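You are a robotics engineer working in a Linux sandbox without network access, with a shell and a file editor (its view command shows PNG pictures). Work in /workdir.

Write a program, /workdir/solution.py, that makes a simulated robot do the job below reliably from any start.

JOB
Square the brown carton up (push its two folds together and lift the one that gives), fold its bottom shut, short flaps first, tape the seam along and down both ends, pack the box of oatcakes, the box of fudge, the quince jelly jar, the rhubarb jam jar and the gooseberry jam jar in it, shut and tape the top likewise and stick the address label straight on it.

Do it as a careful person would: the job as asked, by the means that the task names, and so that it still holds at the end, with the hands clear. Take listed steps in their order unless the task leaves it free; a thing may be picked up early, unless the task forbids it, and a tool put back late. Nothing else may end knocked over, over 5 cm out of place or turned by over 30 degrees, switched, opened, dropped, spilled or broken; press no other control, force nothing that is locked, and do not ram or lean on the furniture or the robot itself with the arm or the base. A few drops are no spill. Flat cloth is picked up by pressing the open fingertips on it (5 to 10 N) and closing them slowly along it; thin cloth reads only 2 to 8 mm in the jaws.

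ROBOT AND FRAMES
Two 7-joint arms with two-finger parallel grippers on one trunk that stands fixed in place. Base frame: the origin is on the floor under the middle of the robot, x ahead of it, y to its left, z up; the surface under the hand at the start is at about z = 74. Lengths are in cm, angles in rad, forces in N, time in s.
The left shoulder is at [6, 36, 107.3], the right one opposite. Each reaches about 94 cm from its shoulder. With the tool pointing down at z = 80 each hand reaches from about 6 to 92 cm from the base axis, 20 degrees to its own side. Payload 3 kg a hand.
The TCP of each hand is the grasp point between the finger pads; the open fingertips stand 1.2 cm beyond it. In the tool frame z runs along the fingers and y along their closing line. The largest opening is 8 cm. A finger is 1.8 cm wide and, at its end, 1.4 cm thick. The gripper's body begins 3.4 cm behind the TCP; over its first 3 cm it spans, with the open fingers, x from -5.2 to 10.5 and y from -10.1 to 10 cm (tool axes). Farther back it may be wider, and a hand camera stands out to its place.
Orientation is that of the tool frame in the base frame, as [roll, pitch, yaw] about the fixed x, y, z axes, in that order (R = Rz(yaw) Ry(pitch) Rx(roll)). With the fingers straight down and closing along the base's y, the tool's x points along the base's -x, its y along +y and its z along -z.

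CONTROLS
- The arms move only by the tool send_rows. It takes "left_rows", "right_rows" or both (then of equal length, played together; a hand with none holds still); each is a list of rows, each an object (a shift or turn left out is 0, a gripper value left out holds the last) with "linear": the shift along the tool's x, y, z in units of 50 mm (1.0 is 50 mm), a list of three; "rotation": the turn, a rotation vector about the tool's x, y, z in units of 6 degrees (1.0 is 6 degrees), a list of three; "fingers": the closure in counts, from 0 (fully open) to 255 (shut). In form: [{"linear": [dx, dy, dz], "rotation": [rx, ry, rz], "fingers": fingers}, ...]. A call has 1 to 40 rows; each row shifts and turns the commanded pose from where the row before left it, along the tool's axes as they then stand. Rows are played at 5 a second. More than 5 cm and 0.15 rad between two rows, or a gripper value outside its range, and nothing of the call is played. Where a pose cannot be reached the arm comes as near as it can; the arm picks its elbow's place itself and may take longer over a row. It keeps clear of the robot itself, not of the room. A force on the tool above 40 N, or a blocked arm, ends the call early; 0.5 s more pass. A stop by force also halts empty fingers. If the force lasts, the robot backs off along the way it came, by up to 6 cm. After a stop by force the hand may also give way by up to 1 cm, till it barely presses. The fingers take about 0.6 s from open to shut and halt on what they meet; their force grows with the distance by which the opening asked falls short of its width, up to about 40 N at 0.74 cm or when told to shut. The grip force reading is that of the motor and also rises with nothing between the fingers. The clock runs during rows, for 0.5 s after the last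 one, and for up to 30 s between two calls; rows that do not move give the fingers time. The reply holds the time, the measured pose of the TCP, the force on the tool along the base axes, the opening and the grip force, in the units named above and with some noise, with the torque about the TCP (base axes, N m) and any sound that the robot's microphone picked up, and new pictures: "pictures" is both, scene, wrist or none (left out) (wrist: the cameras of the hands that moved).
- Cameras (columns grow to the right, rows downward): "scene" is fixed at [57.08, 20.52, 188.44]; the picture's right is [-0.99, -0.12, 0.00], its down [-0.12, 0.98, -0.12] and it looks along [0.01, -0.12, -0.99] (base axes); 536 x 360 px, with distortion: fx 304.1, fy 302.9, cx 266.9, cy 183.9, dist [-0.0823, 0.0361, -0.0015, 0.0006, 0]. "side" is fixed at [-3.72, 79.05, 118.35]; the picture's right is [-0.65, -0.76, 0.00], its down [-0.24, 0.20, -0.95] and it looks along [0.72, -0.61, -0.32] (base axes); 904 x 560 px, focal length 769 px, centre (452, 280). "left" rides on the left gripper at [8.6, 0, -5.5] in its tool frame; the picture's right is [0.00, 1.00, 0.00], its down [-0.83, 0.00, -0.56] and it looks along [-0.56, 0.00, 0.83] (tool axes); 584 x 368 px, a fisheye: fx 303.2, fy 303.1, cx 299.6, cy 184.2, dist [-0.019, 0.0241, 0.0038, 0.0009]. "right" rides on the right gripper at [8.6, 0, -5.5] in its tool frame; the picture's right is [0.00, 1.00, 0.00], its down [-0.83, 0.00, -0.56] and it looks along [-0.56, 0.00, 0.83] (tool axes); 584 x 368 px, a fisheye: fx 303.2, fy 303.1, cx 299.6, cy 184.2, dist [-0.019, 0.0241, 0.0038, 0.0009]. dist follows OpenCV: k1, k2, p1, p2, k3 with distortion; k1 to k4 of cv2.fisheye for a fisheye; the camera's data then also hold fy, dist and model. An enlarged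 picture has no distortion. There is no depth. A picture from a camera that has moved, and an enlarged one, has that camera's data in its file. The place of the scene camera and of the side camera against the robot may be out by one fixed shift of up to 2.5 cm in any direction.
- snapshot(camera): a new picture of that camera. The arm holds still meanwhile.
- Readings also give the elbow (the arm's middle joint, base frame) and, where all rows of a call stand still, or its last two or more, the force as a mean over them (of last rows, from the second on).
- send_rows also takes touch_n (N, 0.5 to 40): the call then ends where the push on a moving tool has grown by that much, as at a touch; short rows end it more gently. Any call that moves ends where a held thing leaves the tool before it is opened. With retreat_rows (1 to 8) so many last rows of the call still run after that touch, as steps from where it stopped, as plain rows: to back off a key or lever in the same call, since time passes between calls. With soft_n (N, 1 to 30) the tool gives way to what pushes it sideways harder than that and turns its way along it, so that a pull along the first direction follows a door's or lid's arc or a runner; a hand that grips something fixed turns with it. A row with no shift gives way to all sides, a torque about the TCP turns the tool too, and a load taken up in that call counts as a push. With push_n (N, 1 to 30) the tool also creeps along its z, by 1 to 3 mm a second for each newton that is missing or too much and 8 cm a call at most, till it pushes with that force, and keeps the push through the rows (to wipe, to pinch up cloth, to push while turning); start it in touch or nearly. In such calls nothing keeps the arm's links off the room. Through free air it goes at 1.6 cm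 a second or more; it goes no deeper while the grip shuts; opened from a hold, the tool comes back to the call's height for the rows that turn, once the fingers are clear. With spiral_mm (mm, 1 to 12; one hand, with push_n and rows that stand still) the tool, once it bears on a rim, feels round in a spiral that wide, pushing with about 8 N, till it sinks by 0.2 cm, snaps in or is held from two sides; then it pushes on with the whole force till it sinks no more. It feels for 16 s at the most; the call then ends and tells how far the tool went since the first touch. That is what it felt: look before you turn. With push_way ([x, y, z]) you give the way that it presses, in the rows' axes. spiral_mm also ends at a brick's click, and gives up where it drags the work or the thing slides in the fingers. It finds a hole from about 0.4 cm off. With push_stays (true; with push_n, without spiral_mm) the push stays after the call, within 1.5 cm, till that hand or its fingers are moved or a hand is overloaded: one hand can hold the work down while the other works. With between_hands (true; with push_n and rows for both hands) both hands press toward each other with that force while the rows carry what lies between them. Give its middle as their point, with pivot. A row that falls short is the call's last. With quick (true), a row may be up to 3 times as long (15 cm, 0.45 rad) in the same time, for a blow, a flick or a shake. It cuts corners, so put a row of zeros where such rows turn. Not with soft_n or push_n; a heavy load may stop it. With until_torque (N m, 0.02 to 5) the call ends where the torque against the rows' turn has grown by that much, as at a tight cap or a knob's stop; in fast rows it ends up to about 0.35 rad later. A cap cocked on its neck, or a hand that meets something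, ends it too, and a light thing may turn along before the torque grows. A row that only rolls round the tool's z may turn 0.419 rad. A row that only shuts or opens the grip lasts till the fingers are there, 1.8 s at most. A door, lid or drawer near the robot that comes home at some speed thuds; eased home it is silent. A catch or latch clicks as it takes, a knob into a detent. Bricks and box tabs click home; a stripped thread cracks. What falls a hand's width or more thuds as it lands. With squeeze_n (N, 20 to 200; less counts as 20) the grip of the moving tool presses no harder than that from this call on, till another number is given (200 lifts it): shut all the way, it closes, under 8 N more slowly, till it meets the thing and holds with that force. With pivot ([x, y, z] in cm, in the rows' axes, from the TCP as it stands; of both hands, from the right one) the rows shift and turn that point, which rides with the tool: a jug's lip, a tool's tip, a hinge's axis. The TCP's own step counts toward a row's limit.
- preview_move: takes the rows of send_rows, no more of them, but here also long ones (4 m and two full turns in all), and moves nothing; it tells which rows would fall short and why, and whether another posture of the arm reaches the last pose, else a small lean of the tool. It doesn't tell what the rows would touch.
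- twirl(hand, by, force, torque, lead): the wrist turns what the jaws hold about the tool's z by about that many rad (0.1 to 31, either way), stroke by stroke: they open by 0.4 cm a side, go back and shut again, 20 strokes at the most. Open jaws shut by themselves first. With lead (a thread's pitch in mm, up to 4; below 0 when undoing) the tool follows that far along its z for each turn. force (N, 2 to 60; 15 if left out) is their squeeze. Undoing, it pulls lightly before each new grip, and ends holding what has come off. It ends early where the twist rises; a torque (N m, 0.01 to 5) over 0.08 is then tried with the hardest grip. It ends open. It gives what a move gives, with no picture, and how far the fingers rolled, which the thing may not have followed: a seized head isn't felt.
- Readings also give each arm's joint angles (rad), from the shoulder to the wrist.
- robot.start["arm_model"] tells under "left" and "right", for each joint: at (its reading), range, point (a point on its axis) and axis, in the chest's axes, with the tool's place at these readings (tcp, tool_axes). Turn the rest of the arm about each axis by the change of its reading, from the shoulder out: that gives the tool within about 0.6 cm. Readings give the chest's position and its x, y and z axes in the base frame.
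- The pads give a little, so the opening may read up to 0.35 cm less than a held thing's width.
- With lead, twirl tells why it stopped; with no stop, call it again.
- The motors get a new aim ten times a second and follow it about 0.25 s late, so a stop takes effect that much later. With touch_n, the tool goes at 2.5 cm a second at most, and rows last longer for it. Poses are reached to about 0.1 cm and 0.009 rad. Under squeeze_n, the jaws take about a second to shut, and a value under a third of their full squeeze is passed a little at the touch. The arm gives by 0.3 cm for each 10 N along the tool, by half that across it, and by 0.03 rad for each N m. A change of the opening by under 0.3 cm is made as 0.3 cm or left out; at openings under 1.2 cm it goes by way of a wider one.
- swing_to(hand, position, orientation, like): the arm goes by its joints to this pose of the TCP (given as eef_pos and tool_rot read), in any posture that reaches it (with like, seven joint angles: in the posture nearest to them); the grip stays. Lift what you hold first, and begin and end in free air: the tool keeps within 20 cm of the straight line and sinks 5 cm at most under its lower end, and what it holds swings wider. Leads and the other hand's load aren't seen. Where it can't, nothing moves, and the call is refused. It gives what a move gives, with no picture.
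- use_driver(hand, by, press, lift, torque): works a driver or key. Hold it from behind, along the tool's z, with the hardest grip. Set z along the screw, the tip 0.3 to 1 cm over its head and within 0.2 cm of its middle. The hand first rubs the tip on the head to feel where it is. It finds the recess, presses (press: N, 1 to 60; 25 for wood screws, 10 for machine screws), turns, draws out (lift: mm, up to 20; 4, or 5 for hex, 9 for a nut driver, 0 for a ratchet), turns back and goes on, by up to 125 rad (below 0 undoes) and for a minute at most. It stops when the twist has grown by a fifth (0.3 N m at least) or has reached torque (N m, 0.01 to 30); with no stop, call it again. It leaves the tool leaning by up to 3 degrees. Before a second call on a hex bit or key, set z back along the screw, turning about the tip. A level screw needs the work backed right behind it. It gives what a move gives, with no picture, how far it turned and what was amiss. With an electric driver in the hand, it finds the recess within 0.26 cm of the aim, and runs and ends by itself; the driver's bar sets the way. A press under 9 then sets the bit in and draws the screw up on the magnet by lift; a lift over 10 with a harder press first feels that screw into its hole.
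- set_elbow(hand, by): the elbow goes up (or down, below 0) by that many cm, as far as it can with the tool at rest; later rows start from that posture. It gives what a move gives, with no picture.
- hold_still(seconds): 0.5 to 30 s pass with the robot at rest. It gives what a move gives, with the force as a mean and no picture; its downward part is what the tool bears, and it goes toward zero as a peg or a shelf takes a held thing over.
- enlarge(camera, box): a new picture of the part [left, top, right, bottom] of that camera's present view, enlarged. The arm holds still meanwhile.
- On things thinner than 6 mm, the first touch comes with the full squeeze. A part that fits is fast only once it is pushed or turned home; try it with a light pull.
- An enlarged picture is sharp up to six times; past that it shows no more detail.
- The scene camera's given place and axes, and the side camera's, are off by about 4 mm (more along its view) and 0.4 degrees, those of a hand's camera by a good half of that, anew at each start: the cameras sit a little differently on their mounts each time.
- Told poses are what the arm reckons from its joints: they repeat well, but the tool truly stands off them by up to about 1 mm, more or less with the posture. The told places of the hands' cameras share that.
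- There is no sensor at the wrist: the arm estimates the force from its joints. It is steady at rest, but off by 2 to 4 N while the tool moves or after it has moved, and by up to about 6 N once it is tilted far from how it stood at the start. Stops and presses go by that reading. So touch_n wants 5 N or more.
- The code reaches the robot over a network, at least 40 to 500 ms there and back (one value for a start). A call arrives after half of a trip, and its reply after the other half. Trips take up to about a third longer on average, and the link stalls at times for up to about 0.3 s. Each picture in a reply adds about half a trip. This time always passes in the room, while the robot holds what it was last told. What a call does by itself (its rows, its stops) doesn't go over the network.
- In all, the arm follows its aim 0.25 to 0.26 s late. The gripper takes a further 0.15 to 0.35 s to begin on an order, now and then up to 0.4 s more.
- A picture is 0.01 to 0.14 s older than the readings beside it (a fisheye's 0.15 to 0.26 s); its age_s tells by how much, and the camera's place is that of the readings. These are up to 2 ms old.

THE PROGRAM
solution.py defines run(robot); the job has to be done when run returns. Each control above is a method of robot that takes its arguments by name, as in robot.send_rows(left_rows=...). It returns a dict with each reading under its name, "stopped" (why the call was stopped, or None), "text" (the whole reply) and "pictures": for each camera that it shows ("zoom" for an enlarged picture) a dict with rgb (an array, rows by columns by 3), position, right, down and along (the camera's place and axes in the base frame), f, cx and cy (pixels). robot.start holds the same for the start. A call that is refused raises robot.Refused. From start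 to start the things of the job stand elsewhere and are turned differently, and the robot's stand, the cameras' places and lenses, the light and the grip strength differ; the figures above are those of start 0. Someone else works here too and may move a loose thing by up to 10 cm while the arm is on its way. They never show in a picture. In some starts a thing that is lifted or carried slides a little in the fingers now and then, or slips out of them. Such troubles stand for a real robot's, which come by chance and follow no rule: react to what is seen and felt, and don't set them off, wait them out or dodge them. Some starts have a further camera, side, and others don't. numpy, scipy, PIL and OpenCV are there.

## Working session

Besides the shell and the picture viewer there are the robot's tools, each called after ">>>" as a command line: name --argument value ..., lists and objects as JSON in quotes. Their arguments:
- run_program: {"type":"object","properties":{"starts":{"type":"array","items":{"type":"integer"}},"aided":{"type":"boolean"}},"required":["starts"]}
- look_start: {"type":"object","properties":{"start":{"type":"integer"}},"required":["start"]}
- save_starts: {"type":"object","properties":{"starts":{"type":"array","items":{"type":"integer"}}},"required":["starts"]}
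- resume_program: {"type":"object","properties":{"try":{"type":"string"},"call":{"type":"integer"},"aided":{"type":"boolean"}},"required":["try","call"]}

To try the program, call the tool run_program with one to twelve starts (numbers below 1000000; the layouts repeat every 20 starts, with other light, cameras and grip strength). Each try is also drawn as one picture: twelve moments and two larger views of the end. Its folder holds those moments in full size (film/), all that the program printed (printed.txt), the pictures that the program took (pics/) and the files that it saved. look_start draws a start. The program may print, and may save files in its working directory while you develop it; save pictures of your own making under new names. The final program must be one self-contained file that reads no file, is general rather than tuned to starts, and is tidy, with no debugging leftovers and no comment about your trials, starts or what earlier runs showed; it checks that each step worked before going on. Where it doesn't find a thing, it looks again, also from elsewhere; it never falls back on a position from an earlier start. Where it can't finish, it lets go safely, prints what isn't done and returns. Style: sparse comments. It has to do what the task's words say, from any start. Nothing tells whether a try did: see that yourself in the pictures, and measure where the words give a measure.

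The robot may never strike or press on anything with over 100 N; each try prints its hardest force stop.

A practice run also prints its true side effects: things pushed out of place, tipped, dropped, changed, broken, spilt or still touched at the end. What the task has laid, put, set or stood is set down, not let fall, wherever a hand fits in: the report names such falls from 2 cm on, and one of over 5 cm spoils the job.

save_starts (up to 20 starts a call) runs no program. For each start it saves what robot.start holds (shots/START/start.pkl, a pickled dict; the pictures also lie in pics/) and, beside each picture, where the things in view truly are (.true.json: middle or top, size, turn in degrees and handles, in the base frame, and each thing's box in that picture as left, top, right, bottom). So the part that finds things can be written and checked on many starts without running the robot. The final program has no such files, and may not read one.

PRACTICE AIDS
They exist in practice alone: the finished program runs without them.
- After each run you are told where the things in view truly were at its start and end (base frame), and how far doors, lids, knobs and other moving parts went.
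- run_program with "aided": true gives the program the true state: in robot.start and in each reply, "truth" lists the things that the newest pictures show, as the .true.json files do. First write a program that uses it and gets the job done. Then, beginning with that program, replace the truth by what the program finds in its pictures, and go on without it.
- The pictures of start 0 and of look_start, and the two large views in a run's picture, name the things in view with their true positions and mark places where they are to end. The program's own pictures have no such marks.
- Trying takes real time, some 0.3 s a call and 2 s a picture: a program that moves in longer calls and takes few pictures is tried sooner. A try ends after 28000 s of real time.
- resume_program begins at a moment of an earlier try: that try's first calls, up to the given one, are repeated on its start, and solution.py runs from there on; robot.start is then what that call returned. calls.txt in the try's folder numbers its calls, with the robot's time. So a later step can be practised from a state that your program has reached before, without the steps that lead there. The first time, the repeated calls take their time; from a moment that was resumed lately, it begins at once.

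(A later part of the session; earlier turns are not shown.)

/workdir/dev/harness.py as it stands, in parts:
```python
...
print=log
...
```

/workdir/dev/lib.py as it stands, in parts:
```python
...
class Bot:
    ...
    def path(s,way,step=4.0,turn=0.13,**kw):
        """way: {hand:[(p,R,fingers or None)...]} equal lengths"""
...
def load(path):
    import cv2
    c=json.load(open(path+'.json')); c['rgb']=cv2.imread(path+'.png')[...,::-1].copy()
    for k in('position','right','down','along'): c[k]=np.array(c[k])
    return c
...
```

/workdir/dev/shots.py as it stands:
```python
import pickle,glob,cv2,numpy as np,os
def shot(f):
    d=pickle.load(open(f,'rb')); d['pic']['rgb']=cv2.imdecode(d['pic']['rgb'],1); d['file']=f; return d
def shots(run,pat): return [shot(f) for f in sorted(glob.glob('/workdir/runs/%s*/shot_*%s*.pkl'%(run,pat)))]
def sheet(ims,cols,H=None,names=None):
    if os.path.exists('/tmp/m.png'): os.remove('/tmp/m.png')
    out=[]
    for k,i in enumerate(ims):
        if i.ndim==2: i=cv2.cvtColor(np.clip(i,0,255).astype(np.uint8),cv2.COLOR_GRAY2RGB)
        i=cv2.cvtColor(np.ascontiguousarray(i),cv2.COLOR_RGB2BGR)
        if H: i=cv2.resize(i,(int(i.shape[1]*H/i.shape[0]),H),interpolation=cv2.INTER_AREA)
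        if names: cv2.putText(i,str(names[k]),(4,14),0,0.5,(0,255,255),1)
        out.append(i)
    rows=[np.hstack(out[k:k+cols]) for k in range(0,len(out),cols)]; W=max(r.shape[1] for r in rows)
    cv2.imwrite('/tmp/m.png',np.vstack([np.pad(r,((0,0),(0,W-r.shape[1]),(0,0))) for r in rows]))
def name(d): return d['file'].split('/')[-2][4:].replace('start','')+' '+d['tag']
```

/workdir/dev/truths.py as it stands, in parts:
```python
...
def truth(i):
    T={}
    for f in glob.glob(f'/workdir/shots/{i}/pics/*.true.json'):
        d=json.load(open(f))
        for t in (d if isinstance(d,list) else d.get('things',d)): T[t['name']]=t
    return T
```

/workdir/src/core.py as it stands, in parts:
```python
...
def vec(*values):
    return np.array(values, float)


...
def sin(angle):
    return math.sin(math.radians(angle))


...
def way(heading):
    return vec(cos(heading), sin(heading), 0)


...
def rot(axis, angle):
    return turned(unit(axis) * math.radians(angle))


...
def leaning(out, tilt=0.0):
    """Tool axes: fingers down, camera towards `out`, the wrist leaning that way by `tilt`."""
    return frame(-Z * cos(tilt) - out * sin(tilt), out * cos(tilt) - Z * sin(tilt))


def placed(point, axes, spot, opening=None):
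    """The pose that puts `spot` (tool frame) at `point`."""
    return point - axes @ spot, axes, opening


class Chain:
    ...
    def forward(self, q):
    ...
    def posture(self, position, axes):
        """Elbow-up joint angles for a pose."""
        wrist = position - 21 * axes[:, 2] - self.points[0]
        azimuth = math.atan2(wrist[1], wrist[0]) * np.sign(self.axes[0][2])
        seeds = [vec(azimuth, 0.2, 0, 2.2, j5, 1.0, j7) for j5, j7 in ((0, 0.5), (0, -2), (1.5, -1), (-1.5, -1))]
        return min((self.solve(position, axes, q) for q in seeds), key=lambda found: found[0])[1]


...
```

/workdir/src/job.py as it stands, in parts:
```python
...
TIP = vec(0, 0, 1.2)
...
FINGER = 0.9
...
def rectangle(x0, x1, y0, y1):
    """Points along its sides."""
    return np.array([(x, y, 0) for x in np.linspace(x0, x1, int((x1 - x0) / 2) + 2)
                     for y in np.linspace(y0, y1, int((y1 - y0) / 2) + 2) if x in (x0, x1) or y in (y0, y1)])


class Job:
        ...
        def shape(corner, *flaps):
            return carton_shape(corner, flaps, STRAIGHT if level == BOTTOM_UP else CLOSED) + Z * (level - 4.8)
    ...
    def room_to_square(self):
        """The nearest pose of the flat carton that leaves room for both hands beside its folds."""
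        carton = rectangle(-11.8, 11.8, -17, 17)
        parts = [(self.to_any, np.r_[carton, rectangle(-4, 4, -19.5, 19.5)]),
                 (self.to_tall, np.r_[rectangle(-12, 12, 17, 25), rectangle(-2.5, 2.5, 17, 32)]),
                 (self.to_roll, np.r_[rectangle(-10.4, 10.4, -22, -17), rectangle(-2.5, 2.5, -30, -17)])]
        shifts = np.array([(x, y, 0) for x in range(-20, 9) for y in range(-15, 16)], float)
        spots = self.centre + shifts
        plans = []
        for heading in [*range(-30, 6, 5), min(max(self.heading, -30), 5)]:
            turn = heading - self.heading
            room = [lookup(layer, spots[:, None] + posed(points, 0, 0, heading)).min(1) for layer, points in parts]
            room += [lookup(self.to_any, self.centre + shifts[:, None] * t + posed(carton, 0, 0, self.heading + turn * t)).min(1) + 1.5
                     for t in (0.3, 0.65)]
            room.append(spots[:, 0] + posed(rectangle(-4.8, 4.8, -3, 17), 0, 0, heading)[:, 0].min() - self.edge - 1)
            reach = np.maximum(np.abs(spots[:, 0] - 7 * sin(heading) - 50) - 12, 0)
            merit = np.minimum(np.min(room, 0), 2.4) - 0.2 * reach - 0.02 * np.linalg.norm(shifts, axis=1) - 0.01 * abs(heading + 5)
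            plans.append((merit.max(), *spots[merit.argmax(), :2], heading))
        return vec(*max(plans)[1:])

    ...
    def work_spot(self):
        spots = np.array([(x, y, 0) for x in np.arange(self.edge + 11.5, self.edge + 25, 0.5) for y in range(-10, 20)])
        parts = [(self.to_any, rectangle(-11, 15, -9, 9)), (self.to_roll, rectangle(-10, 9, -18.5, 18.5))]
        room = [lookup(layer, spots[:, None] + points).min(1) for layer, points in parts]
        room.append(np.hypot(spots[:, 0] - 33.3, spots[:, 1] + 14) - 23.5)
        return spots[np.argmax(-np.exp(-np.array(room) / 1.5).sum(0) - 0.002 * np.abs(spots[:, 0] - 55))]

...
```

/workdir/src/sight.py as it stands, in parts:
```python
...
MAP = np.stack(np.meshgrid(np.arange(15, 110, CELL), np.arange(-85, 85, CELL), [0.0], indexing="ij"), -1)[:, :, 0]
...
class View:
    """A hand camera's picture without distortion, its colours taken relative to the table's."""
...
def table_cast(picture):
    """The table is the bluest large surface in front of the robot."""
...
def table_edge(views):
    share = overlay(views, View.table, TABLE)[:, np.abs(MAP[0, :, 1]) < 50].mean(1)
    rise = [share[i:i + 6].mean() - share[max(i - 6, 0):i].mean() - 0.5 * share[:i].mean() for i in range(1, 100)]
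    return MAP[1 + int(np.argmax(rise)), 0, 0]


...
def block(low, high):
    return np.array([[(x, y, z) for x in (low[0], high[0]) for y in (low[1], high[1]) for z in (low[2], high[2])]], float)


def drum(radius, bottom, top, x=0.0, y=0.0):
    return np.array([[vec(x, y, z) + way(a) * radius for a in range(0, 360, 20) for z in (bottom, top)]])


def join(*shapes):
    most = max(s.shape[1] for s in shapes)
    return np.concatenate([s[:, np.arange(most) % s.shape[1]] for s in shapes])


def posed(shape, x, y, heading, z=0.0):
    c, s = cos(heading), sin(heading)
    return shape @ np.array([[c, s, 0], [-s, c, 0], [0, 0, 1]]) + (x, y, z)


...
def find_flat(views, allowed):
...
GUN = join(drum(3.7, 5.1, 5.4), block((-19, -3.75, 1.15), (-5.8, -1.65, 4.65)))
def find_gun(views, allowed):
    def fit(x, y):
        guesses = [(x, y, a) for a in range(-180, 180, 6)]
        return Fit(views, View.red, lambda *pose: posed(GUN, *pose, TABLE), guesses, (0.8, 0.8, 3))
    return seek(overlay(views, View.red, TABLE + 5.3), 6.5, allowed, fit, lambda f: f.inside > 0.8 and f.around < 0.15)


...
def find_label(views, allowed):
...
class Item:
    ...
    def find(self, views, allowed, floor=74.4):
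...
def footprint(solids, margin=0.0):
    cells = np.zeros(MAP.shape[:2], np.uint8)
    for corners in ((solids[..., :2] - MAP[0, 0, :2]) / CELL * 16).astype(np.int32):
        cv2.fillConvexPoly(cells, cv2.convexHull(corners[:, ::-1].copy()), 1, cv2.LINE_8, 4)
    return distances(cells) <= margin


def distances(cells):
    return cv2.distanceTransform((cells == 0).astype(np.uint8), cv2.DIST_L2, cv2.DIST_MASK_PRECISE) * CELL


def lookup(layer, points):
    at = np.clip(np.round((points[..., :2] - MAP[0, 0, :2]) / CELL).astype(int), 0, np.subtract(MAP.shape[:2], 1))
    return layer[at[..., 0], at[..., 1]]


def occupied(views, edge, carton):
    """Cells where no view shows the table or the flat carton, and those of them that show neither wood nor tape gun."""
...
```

```bash
cd /workdir; sed -n 8,45p runs/063_start34/log.txt | cut -c1-260; grep -n "edge" runs/063_start34/log.txt | cut -c1-300
```

```text
#9 calibrate:728 t=12 L[ 38.9  25.2 104. ] F[-2 -2 -1] w8.0 | [45.4, 5.7, 74.2] -90.0/0 lw=2
#11 calibrate:728 t=14 R[ 51.  -28.2 104. ] F[0 0 3] w8.0 | [45.4, 5.7, 74.2] -90.0/0 Bw=178 lw=2
#13 calibrate:728 t=19 | [45.4, 5.7, 74.2] -90.0/0 lw=2 rw=2
#15 calibrate:728 t=24
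edge 27.0 gun [ 51.04 -28.29  -0.69] label [ 48.64 -44.33   0.12] items [array([ 45.28,  43.57, 169.73]), array([50.29, 33.87, 78.23]), array([38.92, 25.26,  0.  ]), array([47.85, 24.37,  0.  ]), array([40.63, 33.85,  0.  ])] mount {'left': array([-0.1 ,  0.17
=== STEP 2 squaring the carton up call 16 t=24
#17 ready:630 t=26 L[ 38.9  25.3 105.9] F[-1  0 -3] w8.0 R[ 51.  -28.2 106. ] F[1 0 1] w8.0
#18 ready:632 t=29 L[ 45.    9.6 108. ] F[-1  1  0] w8.0 | [45.4, 5.7, 74.2] -90.0/0 lw=2
#19 ready:632 t=32 R[ 45.1 -12.3 108. ] F[ 2 -2  2] w8.0 | [45.4, 5.7, 74.2] -90.0/0 Bw=178 lw=2 rw=2
SEE [45.06 -1.32  0.03] -> [45.42 -1.27 -0.01] 0 [1.] [642 0.000 0.01] cpu 0.3 | true [45.4, 5.7, 74.2] -90.0/0 bb=0 bt=0 Bw=178 lb=0 lt=0 lw=2 rb=-0 rt=-0
#22 slide_flat:799 t=36 L[45.3  5.9 77.1] F[ 0  1 -3] w8.0 R[45.4 -8.3 77.4] F[ 1 -2  2] w8.0 | [45.4, 5.7, 74.2] -90.0/0 Bw=178 lw=2
#23 slide_flat:800 t=37 L[45.4  5.8 76.3] F[-3  4  9] w7.9 R[45.4 -8.3 76.5] F[-2 -3 10] w8.0 | [45.5, 5.7, 74.2] -90.0/0 Bw=178 lw=2
#24 slide_flat:801 t=41 L[41.  -1.1 76.3] F[ 2  2 11] w8.0 R[ 34.  -13.3  76.5] F[5 2 9] w8.0 | [41.6, -1.0, 74.2] -116.0/0 Bw=178 lw=2
#25 slide_flat:802 t=43 L[40.8 -1.  88.1] F[-2 -1 -4] w8.0 R[ 33.9 -13.4  88.4] F[0 1 0] w8.0 | [41.5, -1.0, 74.2] -116.0/0 Bw=178 lw=2
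#26 ready:630 t=44 L[ 40.9  -1.1 106.1] F[-1  0 -1] w8.0 R[ 33.9 -13.4 106. ] F[0 0 1] w8.0
#27 ready:632 t=45 L[ 42.9   2.2 108. ] F[-1 -2 -2] w8.0
#28 ready:632 t=46 R[ 31.9 -16.7 108. ] F[0 1 1] w8.0
SEE [ 37.42  -7.27 -30.  ] -> [ 38.27  -7.41 -26.5 ] 0 [2.] [554 0.001 0.04] cpu 0.3 | true [41.5, -1.0, 74.2] -116.0/0 bb=0 bt=-0 Bw=178 fb=0 lb=0 lt=0 lw=2 rb=-0
#31 push_folds:820 t=51 L[47.  10.  89.5] F[ 0 -1 -1] w4.9 R[ 29.9 -23.8  91.9] F[0 0 1] w4.9 j4:0.00 q3=1.4 right hand out of reach, approached as far as the arm can: row 6 (row 6: joint 2, 4 at its end (1 is at the shoulder); short by 2.2 cm and 0.017 rad)
RETRY Trouble('the left hand did not get where it was sent') [('square_up', 840), ('push_folds', 820), ('both', 638)] [554 0.001 0.04]
#32 let_go:664 t=53 L[ 47.2  10.6 106. ] F[-2 -1 -4] w4.9
#33 ready:632 t=54 L[ 43.1   2.4 108. ] F[ 0 -2 -2] w4.9
#34 ready:632 t=57 R[ 33.4 -17.2 108. ] F[0 0 2] w4.9
SEE [ 38.27  -7.41 -26.5 ] -> [ 38.32  -7.34 -26.48] 0 [0.] [574 0.000 0.05] cpu 0.3 | true [41.5, -1.0, 74.2] -116.0/0 bb=0 bt=-0 Bw=178 lb=0 lt=0 lw=2 rb=-0 rt=-0
#37 push_folds:820 t=62 L[47.   9.9 89.3] F[ 0 -3 -1] w4.9 R[ 30.1 -23.8  91.7] F[ 1 -1  1] w4.9 j4:0.01 q3=1.4 right hand out of reach, approached as far as the arm can: row 6 (row 6: joint 2, 4 at its end (1 is at the shoulder); short by 2.0 cm and 0.017 rad
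RETRY Trouble('the left hand did not get where it was sent') [('square_up', 840), ('push_folds', 820), ('both', 638)] [574 0.000 0.05]
#38 let_go:664 t=64 L[ 47.2  10.5 106.1] F[-2 -2 -1] w4.9 | [41.5, -1.0, 74.2] -116.0/0 Bw=178
#39 ready:632 t=65 L[ 43.2   2.4 108. ] F[ 1  2 -3] w4.9
#40 ready:632 t=68 R[ 33.5 -17.2 108. ] F[-1  0  1] w4.9 | [41.5, -1.0, 74.2] -116.0/0 Bw=178 lw=2
SEE [ 38.32  -7.34 -26.48] -> [ 38.31  -7.34 -26.43] 0 [2.] [557 0.000 0.05] cpu 0.3 | true [41.5, -1.0, 74.2] -116.0/0 bb=0 bt=-0 Bw=178 lb=0 lt=0 lw=2 rb=-0 rt=-0
#43 push_folds:820 t=72 L[47.  10.  89.4] F[-1  0 -2] w4.9 R[ 30.2 -23.9  91.8] F[0 0 1] w4.9 j4:0.01 q3=1.4 right hand out of reach, approached as far as the arm can: row 6 (row 6: joint 2, 4 at its end (1 is at the shoulder); short by 2.0 cm and 0.017 rad)
RETRY Trouble('the left hand did not get where it was sent') [('square_up', 840), ('push_folds', 820), ('both', 638)] [557 0.000 0.05]
#44 let_go:664 t=74 L[ 47.3  10.6 106.1] F[ 0  0 -3] w4.9 | [41.5, -1.0, 74.2] -116.0/0 Bw=178
#45 ready:632 t=76 L[ 43.2   2.5 108. ] F[ 0 -1 -2] w4.9
#46 ready:632 t=79 R[ 33.4 -17.2 108. ] F[0 1 2] w4.9 | [41.5, -1.0, 74.2] -116.0/0 Bw=178 lw=2
SEE [ 38.31  -7.34 -26.43] -> [ 38.33  -7.38 -26.49] 0 [1.] [579 0.000 0.05] cpu 0.3 | true [41.5, -1.0, 74.2] -116.0/0 bb=0 bt=-0 Bw=178 fb=0 lb=0 lt=0 lw=2 rb=-0
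#49 push_folds:820 t=83 L[47.   9.9 89.4] F[-2 -2  0] w4.9 R[ 30.2 -24.   91.6] F[2 0 1] w4.9 j4:0.00 q3=1.4 right hand out of reach, approached as far as the arm can: row 6 (row 6: joint 2, 4 at its end (1 is at the shoulder); short by 1.9 cm and 0.017 rad)
FAILED Trouble('the left hand did not get where it was sent') [('whole', 1509), ('persist', 673), ('square_up', 840), ('push_folds', 820), ('both', 638), ('move', 189)]
6:edge 27.0 gun [ 51.04 -28.29  -0.69] label [ 48.64 -44.33   0.12] items [array([ 45.28,  43.57, 169.73]), array([50.29, 33.87, 78.23]), array([38.92, 25.26,  0.  ]), array([47.85, 24.37,  0.  ]), array([40.63, 33.85,  0.  ])] mount {'left': array([0., 0., 0.]), 'right': array([0., 0., 0.])}
12:edge 27.0 gun [ 51.04 -28.29  -0.69] label [ 48.64 -44.33   0.12] items [array([ 45.28,  43.57, 169.73]), array([50.29, 33.87, 78.23]), array([38.92, 25.26,  0.  ]), array([47.85, 24.37,  0.  ]), array([40.63, 33.85,  0.  ])] mount {'left': array([-0.1 ,  0.17,  0.  ]), 'right': array([-0.13, -0.
```

View /workdir/runs/063_start34/film.png

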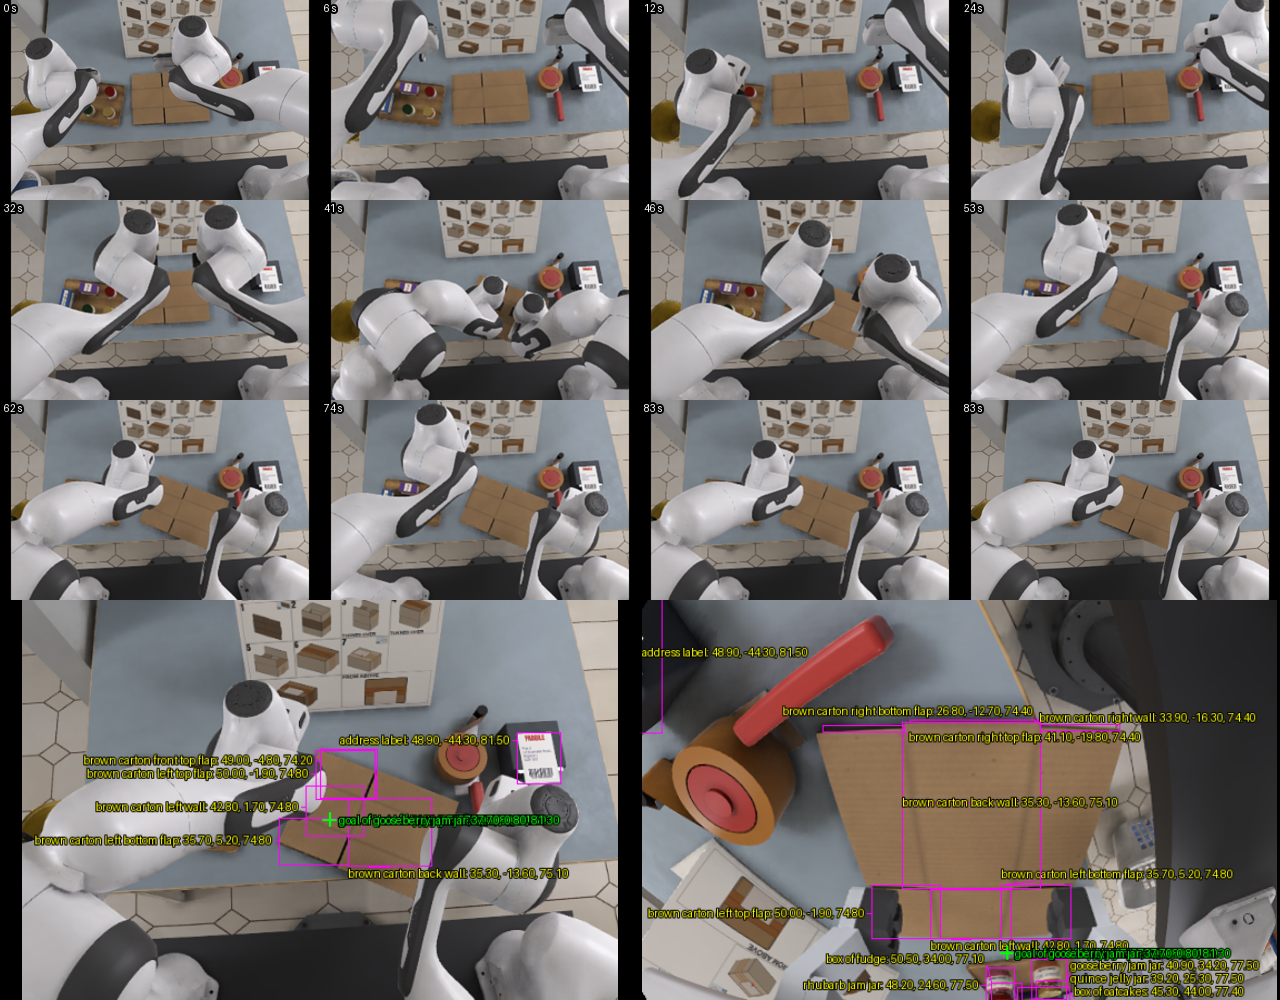

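```bash
cd /workdir
ls -t /tmp/*.py | head -20; cat dev/truths.py; cat dev/kin.py; python3 - <<'E'
import json,glob
d=json.load(open(sorted(glob.glob('/workdir/shots/14/pics/*scene.true.json'))[0]))
for t in (d if isinstance(d,list) else d.get('things',d)): print({k:v for k,v in t.items() if k!='box'})
E
```

```text
/tmp/a.py
/tmp/t.py
/tmp/e.py
/tmp/v.py
/tmp/p.py
/tmp/v2.py
/tmp/c.py
/tmp/k.py
import json,glob,pickle,numpy as np
def truth(i):
    T={}
    for f in glob.glob(f'/workdir/shots/{i}/pics/*.true.json'):
        d=json.load(open(f))
        for t in (d if isinstance(d,list) else d.get('things',d)): T[t['name']]=t
    return T
import sys,pickle
exec(open('/workdir/src/core.py').read())
np.set_printoptions(precision=2,suppress=True,linewidth=170)
D=pickle.load(open('/workdir/shots/0/start.pkl','rb'))
CH={h:Chain(D['arm_model'][h],vec(*D['chest position'])) for h in SIDE}
def plain(ch,p,R,q):
    for i in range(25):
        pp,r,pts,js=ch.forward(q); e=np.r_[(p-pp)/30,rotvec(R@r.T)]
        J=np.r_[np.cross(js,pp-pts).T/30,js.T]; q=np.clip(q+J.T@np.linalg.solve(J@J.T+1e-3*np.eye(6),e),ch.low,ch.high)
    return q,np.abs(e).max()
def track(h,poses,tag=''):
    ch=CH[h]; q=ch.posture(*poses[0][:2]); worst=(9,0,q); p0,r0=poses[0][:2]
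    for w in poses[1:]:
        p,R=w[:2]
        for t in (.25,.5,.75,1):
            q,e=plain(ch,p0+(p-p0)*t,r0@Rotation.from_rotvec(rotvec(r0.T@R)*t).as_matrix(),q)
            m=np.minimum(q-ch.low,ch.high-q)
            if m.min()-10*e<worst[0]-10*worst[1]: worst=(m.min(),e,q,m.argmin()+1)
        p0,r0=p,R
    print(tag,'margin %.2f j%d err %.3f'%(worst[0],worst[3],worst[1]),'last',q)
{'name': 'brown carton', 'centre': [45.4, 5.7, 74.2], 'size': [20.0, 9.6, 0.4], 'yaw': -90.0, 'tilt': 0, 'foot_top_z': [74.0, 74.3]}
{'name': 'box of oatcakes', 'centre': [45.3, 44.0, 77.4], 'size': [10.0, 4.0, 6.0], 'yaw': -11.0, 'tilt': 0, 'foot_top_z': [74.4, 80.4]}
{'name': 'brown carton inside', 'top': [41.2, 5.7, 81.3], 'size': [18.8, 12.8], 'yaw': -90.0}
{'name': 'box of fudge', 'centre': [50.5, 34.0, 77.1], 'size': [4.0, 7.5, 5.5], 'yaw': -11.0, 'tilt': 0, 'foot_top_z': [74.4, 79.9]}
{'name': 'quince jelly jar', 'centre': [39.2, 25.3, 77.5], 'size': [4.8, 4.8, 6.2], 'yaw': -11.0, 'tilt': 0, 'foot_top_z': [74.4, 80.6]}
{'name': 'rhubarb jam jar', 'centre': [48.2, 24.6, 77.5], 'size': [4.8, 4.8, 6.2], 'yaw': -11.0, 'tilt': 0, 'foot_top_z': [74.4, 80.6]}
{'name': 'gooseberry jam jar', 'centre': [40.9, 34.2, 77.5], 'size': [4.8, 4.8, 6.2], 'yaw': -11.0, 'tilt': 0, 'foot_top_z': [74.4, 80.6]}
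{'name': 'address label', 'centre': [48.9, -44.3, 81.5], 'size': [7.6, 11.4, 0.0], 'yaw': -90.0, 'tilt': 0, 'foot_top_z': [81.4, 81.6]}
{'name': 'carton leaflet', 'centre': [75.5, -3.3, 87.3], 'size': [42.0, 19.3, 26.5], 'yaw': -90.0, 'tilt': 0, 'foot_top_z': [74.0, 100.5]}
{'name': 'brown carton back top flap', 'centre': [53.8, -8.3, 75.1], 'handles': [[56.6, -8.3, 75.1]], 'moves': 'turns', 'axis': [0.0, 1.0, 0.0], 'pivot': [50.3, -8.3, 75.1], 'now': 0.0, 'shut_open': [90.0, 0.0]}
{'name': 'brown carton back wall', 'centre': [45.5, -8.3, 75.1], 'moves': 'turns', 'axis': [-1.0, 0.0, 0.0], 'pivot': [45.5, -18.3, 74.9], 'now': 178.0, 'shut_open': [90.0, 0.0]}
{'name': 'red tape gun', 'centre': [47.5, -29.3, 76.9], 'size': [30.7, 12.5, 5.8], 'yaw': 0.0, 'tilt': 0, 'foot_top_z': [74.0, 79.8], 'handles': [[38.1, -31.0, 76.9]]}
{'name': 'brown carton front top flap', 'centre': [53.8, 5.7, 74.2], 'handles': [[56.6, 5.7, 74.2]], 'moves': 'turns', 'axis': [0.0, -1.0, 0.0], 'pivot': [50.3, 5.7, 74.2], 'now': 0.0, 'shut_open': [90.0, 0.0]}
{'name': 'preserves tray', 'centre': [45.4, 33.8, 74.5], 'size': [19.0, 28.0, 1.1], 'yaw': -11.0, 'tilt': 0, 'foot_top_z': [74.0, 75.1]}
{'name': 'brown carton back bottom flap', 'centre': [37.1, -8.3, 75.1], 'handles': [[34.3, -11.5, 75.1]], 'moves': 'turns', 'axis': [0.0, -1.0, 0.0], 'pivot': [40.6, -8.3, 75.1], 'now': 0.0, 'shut_open': [90.0, 0.0]}
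{'name': 'brown carton right bottom flap', 'centre': [37.5, -11.3, 74.4], 'handles': [[34.7, -9.1, 74.3]], 'moves': 'turns', 'axis': [0.0, 1.0, -0.03], 'pivot': [41.0, -11.3, 74.4], 'now': -0.0, 'shut_open': [90.0, 0.0]}
```

```bash
cd /workdir; cat > dev/plan.py <<'E'
# truth-based occupancy for all 20 layouts -> Job with planner maps
import sys,pickle; sys.path.insert(0,'/workdir/dev')
from truths import truth
for n in ('core','sight','job'): exec(open('/workdir/src/%s.py'%n).read())
np.set_printoptions(precision=1,suppress=True,linewidth=170)
class R:
    def __init__(s,i): s.start=pickle.load(open('/workdir/shots/%d/start.pkl'%i,'rb'))
def box(t): 
    s=np.array(t['size'])/2; return posed(block(-s,s),*t['centre'][:2],t['yaw'])
EDGES={}
def job_for(i):
    T=truth(i); j=Job(R(i)); c=T['brown carton']; h=c['yaw']+90
    j.heading=h; j.centre=vec(*c['centre'][:2],0)-way(h+90)*7
    g=T['red tape gun']; j.gun=vec(*(vec(*g['centre'])+rot(Z,g['yaw'])@vec(3.7,1,0))[:2],g['yaw'])
    l=T['address label']; j.label=vec(*l['centre'][:2],l['yaw']+90)
    lf=T['carton leaflet']; j.edge=EDGES.get(i,j.centre[0]-18.4)
    tall=footprint(join(box(lf),posed(block((-5.7,-6,0),(8.5,6,0)),*j.label),*[box(t) if 'box' in n else posed(drum(2.4,0,0),*t['centre'][:2],0) for n,t in T.items() if 'box of' in n or ' jar' in n]))
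    gun=footprint(posed(join(drum(5.4,0,0),GUN,drum(1.3,0,0,10.45,-6.1)),*j.gun))
    taken=footprint(box(T['preserves tray']))|gun|tall
    j.to_any,j.to_tall,j.to_roll=distances(taken),distances(tall),distances(tall|footprint(posed(drum(5.4,0,0),*j.gun)))
    return j
E
cat > /tmp/p.py <<'E'
exec(open('/workdir/dev/plan.py').read())
for i in range(20):
    j=job_for(i); t=j.room_to_square(); h=t[2]
    f=vec(*t[:2],0)-way(h+90)*21.5
    ch=j.arms.chains['right']; out=-way(h+90); res=[]
    for z in (14,5,0):
        p,Rr,_=placed(vec(*t[:2],74.4+z)+out*19,leaning(out,7),TIP-X*FINGER)
        q=ch.posture(p,Rr); pp=ch.forward(q)[0]; res+=[np.linalg.norm(pp-p),np.minimum(q-ch.low,ch.high-q).min()*10,q[2]]
    print(i,'edge %.0f'%j.edge,vec(*j.centre[:2],j.heading),'->',t,'wrist %.1f'%np.hypot(f[0]-6,f[1]+36),vec(*res),'spot',j.work_spot()[:2])
E
python3 /tmp/p.py
```

```text
Traceback (most recent call last):
  File "/tmp/p.py", line 3, in <module>
    j=job_for(i); t=j.room_to_square(); h=t[2]
  File "<string>", line 16, in job_for
KeyError: 'carton leaflet'
```

```bash
cd /workdir; python3 - <<'E'
import sys; sys.path.insert(0,'dev')
from truths import truth
import numpy as np
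for i in range(20):
    T=truth(i); c=T['brown carton']; l=T.get('carton leaflet')
    print(i,c['centre'],c['yaw'],l and (l['centre'],l['yaw']),[n for n in ('red tape gun','address label','preserves tray') if n not in T])
E
grep -h "^edge" runs/05[458]*/log.txt runs/06*/log.txt | cut -c1-12 | uniq | head -3; for d in runs/05[458]* runs/06*; do echo -n "$(basename $d):$(grep -m1 -o 'edge [0-9.]*' $d/log.txt) "; done
```

```text
0 [63.1, 11.4, 74.2] -83.0 None ['preserves tray']
1 [45.9, 12.6, 74.2] -91.0 ([75.7, 7.0, 87.3], -91.0) ['red tape gun']
2 [50.9, 13.8, 74.2] -86.0 None ['red tape gun', 'preserves tray']
3 [66.2, 1.9, 74.2] -114.0 None ['preserves tray']
4 [64.7, 17.0, 74.2] -107.0 None ['preserves tray']
5 [57.3, 6.0, 74.2] -85.0 None ['red tape gun']
6 [64.8, 3.3, 74.2] -100.0 None []
edge 42.5 gu
edge 37.0 gu
edge 47.0 gu
054_start20: 054_start21: 054_start22: 054_start23: 054_start24: 054_start27: 054_start31: 054_start33: 054_start34: 054_start35: 054_start38: 054_start39: 055_start20:edge 42.5 055_start22:edge 37.0 055_start23:edge 47.0 058_start20:edge 42.5 058_start21:edge 27.5 058_start23:edge 47.5 058_start30:edge 37.0 058_start35:edge 32.0 060_start10:edge 37.0 060_start15:edge 32.0 060_start20:edge 42.5 060_start30:edge 37.5 061_start30: 062_start30: 063_start23:edge 47.0 063_start30:edge 37.0 063_start34:edge 27.0 Traceback (most recent call last):
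  File "<stdin>", line 5, in <module>
KeyError: 'brown carton'
```

```bash
cd /workdir; ls runs/054_start34/ | head -20; python3 - <<'E'
import sys; sys.path.insert(0,'dev')
from truths import truth
import glob,pickle
for i in range(20):
    T=truth(i)
    for f in glob.glob('/workdir/runs/0[56]*_start*/shot_00[0-3]*.pkl'):
        if int(f.split('/')[-2].split('start')[1])%20==i:
            for k,v in pickle.load(open(f,'rb'))['now'].items(): T.setdefault(k,v)
    pickle.dump(T,open('/workdir/shots/%d/truth.pkl'%i,'wb'))
    print(i,T.get('brown carton',{}).get('centre'),[n for n in ('red tape gun','address label','preserves tray','carton leaflet','box of fudge') if n not in T],end=' | ')
E
```

```text
calls.txt
film
film.png
log.txt
pics
printed.txt
shot_000_survey_left.pkl
shot_001_survey_right.pkl
shot_002_flat_left.pkl
shot_003_flat_right.pkl
shot_004_near_left.pkl
shot_005_near_right.pkl
shot_006_close_left.pkl
shot_007_close_right.pkl
solution.py
0 [63.1, 11.4, 74.2] ['preserves tray', 'carton leaflet'] | 1 [45.9, 12.6, 74.2] [] | 2 [50.9, 13.8, 74.2] ['preserves tray', 'carton leaflet'] | 3 [66.2, 1.9, 74.2] ['preserves tray', 'carton leaflet'] | 4 [64.7, 17.0, 74.2] ['preserves tray', 'carton leaflet'] | 5 [57.3, 6.0, 74.2] ['red tape gun', 'carton leaflet'] | 6 [64.8, 3.3, 74.2] ['carton leaflet'] | 7 None ['red tape gun', 'carton leaflet'] | 8 [61.8, -1.6, 74.2] ['red tape gun', 'carton leaflet'] | 9 [47.7, 1.3, 74.2] ['red tape gun'] | 10 [50.5, -1.3, 74.2] ['carton leaflet'] | 11 [52.3, 15.9, 74.2] ['carton leaflet'] | 12 [46.3, 13.9, 74.2] ['red tape gun'] | 13 [56.1, 9.7, 74.2] ['red tape gun', 'carton leaflet'] | 14 [45.4, 5.7, 74.2] [] | 15 [47.3, 6.9, 74.2] [] | 16 [58.1, 8.5, 74.2] ['red tape gun', 'carton leaflet'] | 17 [53.5, 10.9, 74.2] ['red tape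 gun', 'preserves tray'] | 18 [64.6, -1.6, 74.2] ['red tape gun', 'carton leaflet'] | 19 [40.1, 10.4, 74.2] [] | 
```

```bash
cd /workdir; cat > dev/plan.py <<'E'
# planner maps from run 054's survey pictures (12 layouts), cached
import sys,pickle,os; sys.path.insert(0,'/workdir/dev')
from shots import *
for n in ('core','sight','job'): exec(open('/workdir/src/%s.py'%n).read())
np.set_printoptions(precision=1,suppress=True,linewidth=170)
class R:
    def __init__(s,i): s.start=pickle.load(open('/workdir/shots/%d/start.pkl'%(i%20),'rb'))
STARTS=[20,21,22,23,24,27,31,33,34,35,38,39]
def job_for(i):
    j=Job(R(i)); f='/tmp/plan_%d.pkl'%i
    if not os.path.exists(f):
        S=[shot(x) for x in sorted(glob.glob('/workdir/runs/054_start%d/shot_*survey*.pkl'%i))]
        views=[View(s['pic'],table_cast(s['pic'])) for s in S]
        edge=table_edge(views); on=(MAP[...,0]>edge)&(MAP[...,0]<edge+55); flat=find_flat(views,on); left=MAP[...,1]>flat.values[1]
        gun,label=find_gun(views[1:],on&~left),find_label(views[1:],on&~left); items=[it.find(views[:1],on&left) for it in j.items]
        taken,tall=occupied(views,edge,flat.shape(*flat.values))
        tall|=footprint(join(posed(block((-5.7,-6,0),(8.5,6,0)),*label.values),*[posed(it.shape(2.4),*x.values[:3]) for it,x in zip(j.items,items) if x]))
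        pickle.dump(dict(edge=edge,centre=vec(*flat.values[:2],0),heading=flat.values[2],gun=gun.values,label=label.values,to_any=distances(taken|tall),to_tall=distances(tall),to_roll=distances(tall|footprint(posed(drum(5.4,0,0),*gun.values)))),open(f,'wb'))
    j.__dict__.update(pickle.load(open(f,'rb'))); return j
E
cat > /tmp/p.py <<'E'
exec(open('/workdir/dev/plan.py').read())
for i in STARTS:
    j=job_for(i); t=j.room_to_square(); h=t[2]
    f=vec(*t[:2],0)-way(h+90)*21.5
    ch=j.arms.chains['right']; out=-way(h+90); res=[]
    for z in (14,5,0):
        p,Rr,_=placed(vec(*t[:2],74.4+z)+out*19,leaning(out,7),TIP-X*FINGER)
        q=ch.posture(p,Rr); pp=ch.forward(q)[0]; res+=[np.linalg.norm(pp-p),np.minimum(q-ch.low,ch.high-q).min()*10,q[2]]
    room=[lookup(l,posed(p,*t)).min() for l,p in [(j.to_any, np.r_[rectangle(-11.8, 11.8, -17, 17), rectangle(-4, 4, -19.5, 19.5)]),(j.to_tall, np.r_[rectangle(-12, 12, 17, 25), rectangle(-2.5, 2.5, 17, 32)]),(j.to_roll, np.r_[rectangle(-10.4, 10.4, -22, -17), rectangle(-2.5, 2.5, -30, -17)])]]
    print(i,'edge %.0f'%j.edge,vec(*j.centre[:2],j.heading),'->',t,'wrist %.1f'%np.hypot(f[0]-6,f[1]+36),vec(*res),'room',vec(*room),'spot',j.work_spot()[:2])
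E
python3 /tmp/p.py
```

```text
20 edge 42 [63.9  4.3  7.3] -> [ 50.9  -0.7 -30. ] wrist 38.0 [ 0.   2.2  0.   0.   3.  -0.2  0.   4.5 -0.2] room [4.6 1.8 6. ] spot [55.  5.]
21 edge 28 [46.   5.1 -1.7] -> [ 37.    1.1 -10. ] wrist 31.6 [ 0.   0.4  0.2  0.   1.5 -0.2  0.   3.4 -0.1] room [3.2 2.5 2.7] spot [47.  9.]
22 edge 37 [51.3  6.8  3.1] -> [47.3  5.8 -5. ] wrist 44.4 [ 0.   4.4 -0.   0.   4.7 -0.1  0.   5.6 -0.1] room [6.5 2.5 2.9] spot [53.5 10. ]
23 edge 48 [ 63.4  -4.4 -24.1] -> [56.4 -4.4 -5. ] wrist 49.6 [ 0.   6.2 -0.   0.   6.4 -0.   0.   7.  -0.1] room [6.1 6.  2.5] spot [59.  4.]
24 edge 47 [ 62.6  10.  -17.2] -> [57.6  9.  -5. ] wrist 55.0 [ 0.   8.  -0.   0.   8.2 -0.   0.   8.6 -0. ] room [5.  4.5 2.8] spot [58.5 18. ]
27 edge 42 [ 55.6   6.3 -26.1] -> [ 50.6  -0.7 -10. ] wrist 43.3 [ 0.   4.   0.   0.   4.5 -0.1  0.   5.3 -0.1] room [2.5 2.5 3. ] spot [54.5  7. ]
31 edge 32 [51.4  8.7 -8.4] -> [ 43.4   1.7 -25. ] wrist 33.7 [ 0.   0.9  0.1  0.   2.  -0.2  0.   3.9 -0.1] room [2.5 2.7 4.5] spot [48.5  9. ]
33 edge 43 [59.5  3.2 25.1] -> [55.5  2.2 -5. ] wrist 50.5 [ 0.   6.4 -0.   0.   6.7 -0.   0.   7.3 -0.1] room [5.7 2.5 3. ] spot [55.5  5. ]
34 edge 27 [44.9 -1.3  0. ] -> [ 37.9  -7.3 -30. ] wrist 23.5 [10.3  0.   0.8  0.   1.1 -0.   0.   2.  -0.4] room [3.  2.1 5. ] spot [48.5  7. ]
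35 edge 32 [ 45.4  -0.2 -13.4] -> [43.4 -1.2 -5. ] wrist 38.0 [ 0.   2.4  0.   0.   3.  -0.1  0.   4.2 -0.1] room [6.2 2.9 2.5] spot [51.5  7. ]
38 edge 47 [65.2 -8.9  9.5] -> [ 55.2 -16.9 -15. ] wrist 43.7 [ 0.   4.3  0.   0.   4.6 -0.1  0.   5.3 -0.1] room [2.1 2.2 3. ] spot [59. -8.]
39 edge 27 [42.4  3.4 20. ] -> [39.4  1.4 -5. ] wrist 35.3 [ 0.   1.6  0.1  0.   2.3 -0.2  0.   3.8 -0.1] room [6.5 3.  2.5] spot [38.5 12. ]
```

```bash
cd /workdir; python3 - <<'E'
s=open('src/job.py').read()
s=s.replace("""            reach = np.maximum(np.abs(spots[:, 0] - 7 * sin(heading) - 50) - 12, 0)
""","""            room.append(np.linalg.norm(spots - way(heading + 90) * 21.5 - (6, -36, 0), axis=1) - 26)
            reach = np.maximum(np.abs(spots[:, 0] - 7 * sin(heading) - 50) - 12, 0)
""")
open('src/job.py','w').write(s)
E
python3 /tmp/p.py | grep -E "^(21|34|39)"; cat > /tmp/p2.py <<'E'
exec(open('/workdir/dev/plan.py').read())
j=job_for(34); t=j.room_to_square()
im=np.zeros(MAP.shape[:2]+(3,),np.uint8); im[j.to_any==0]=(90,90,90); im[j.to_roll==0]=(200,120,0); im[j.to_tall==0]=(255,255,255)
im[MAP[...,0]<j.edge]+=np.uint8([0,0,60])
im=cv2.resize(im,None,fx=4,fy=4,interpolation=0)
for pts,c in ((rectangle(-11.8,11.8,-17,17),(0,255,0)),(np.r_[rectangle(-12, 12, 17, 25), rectangle(-2.5, 2.5, 17, 32)],(255,0,0)),(np.r_[rectangle(-10.4, 10.4, -22, -17), rectangle(-2.5, 2.5, -30, -17)],(255,0,255))):
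    for p in posed(pts,*t): cv2.circle(im,(int((p[1]+85)*8),int((p[0]-15)*8)),2,c,-1)
sheet([im[:520,200:1150][::-1,::-1]],1)
E
python3 /tmp/p2.py
```

```text
21 edge 28 [46.   5.1 -1.7] -> [ 37.    1.1 -10. ] wrist 31.6 [ 0.   0.4  0.2  0.   1.5 -0.2  0.   3.4 -0.1] room [3.2 2.5 2.7] spot [47.  9.]
34 edge 27 [44.9 -1.3  0. ] -> [ 40.9  -5.3 -30. ] wrist 27.0 [ 4.6  0.   0.6  0.   0.9 -0.1  0.   2.8 -0.3] room [1.8 1.6 3.2] spot [48.5  7. ]
39 edge 27 [42.4  3.4 20. ] -> [39.4  1.4 -5. ] wrist 35.3 [ 0.   1.6  0.1  0.   2.3 -0.2  0.   3.8 -0.1] room [6.5 3.  2.5] spot [38.5 12. ]
```

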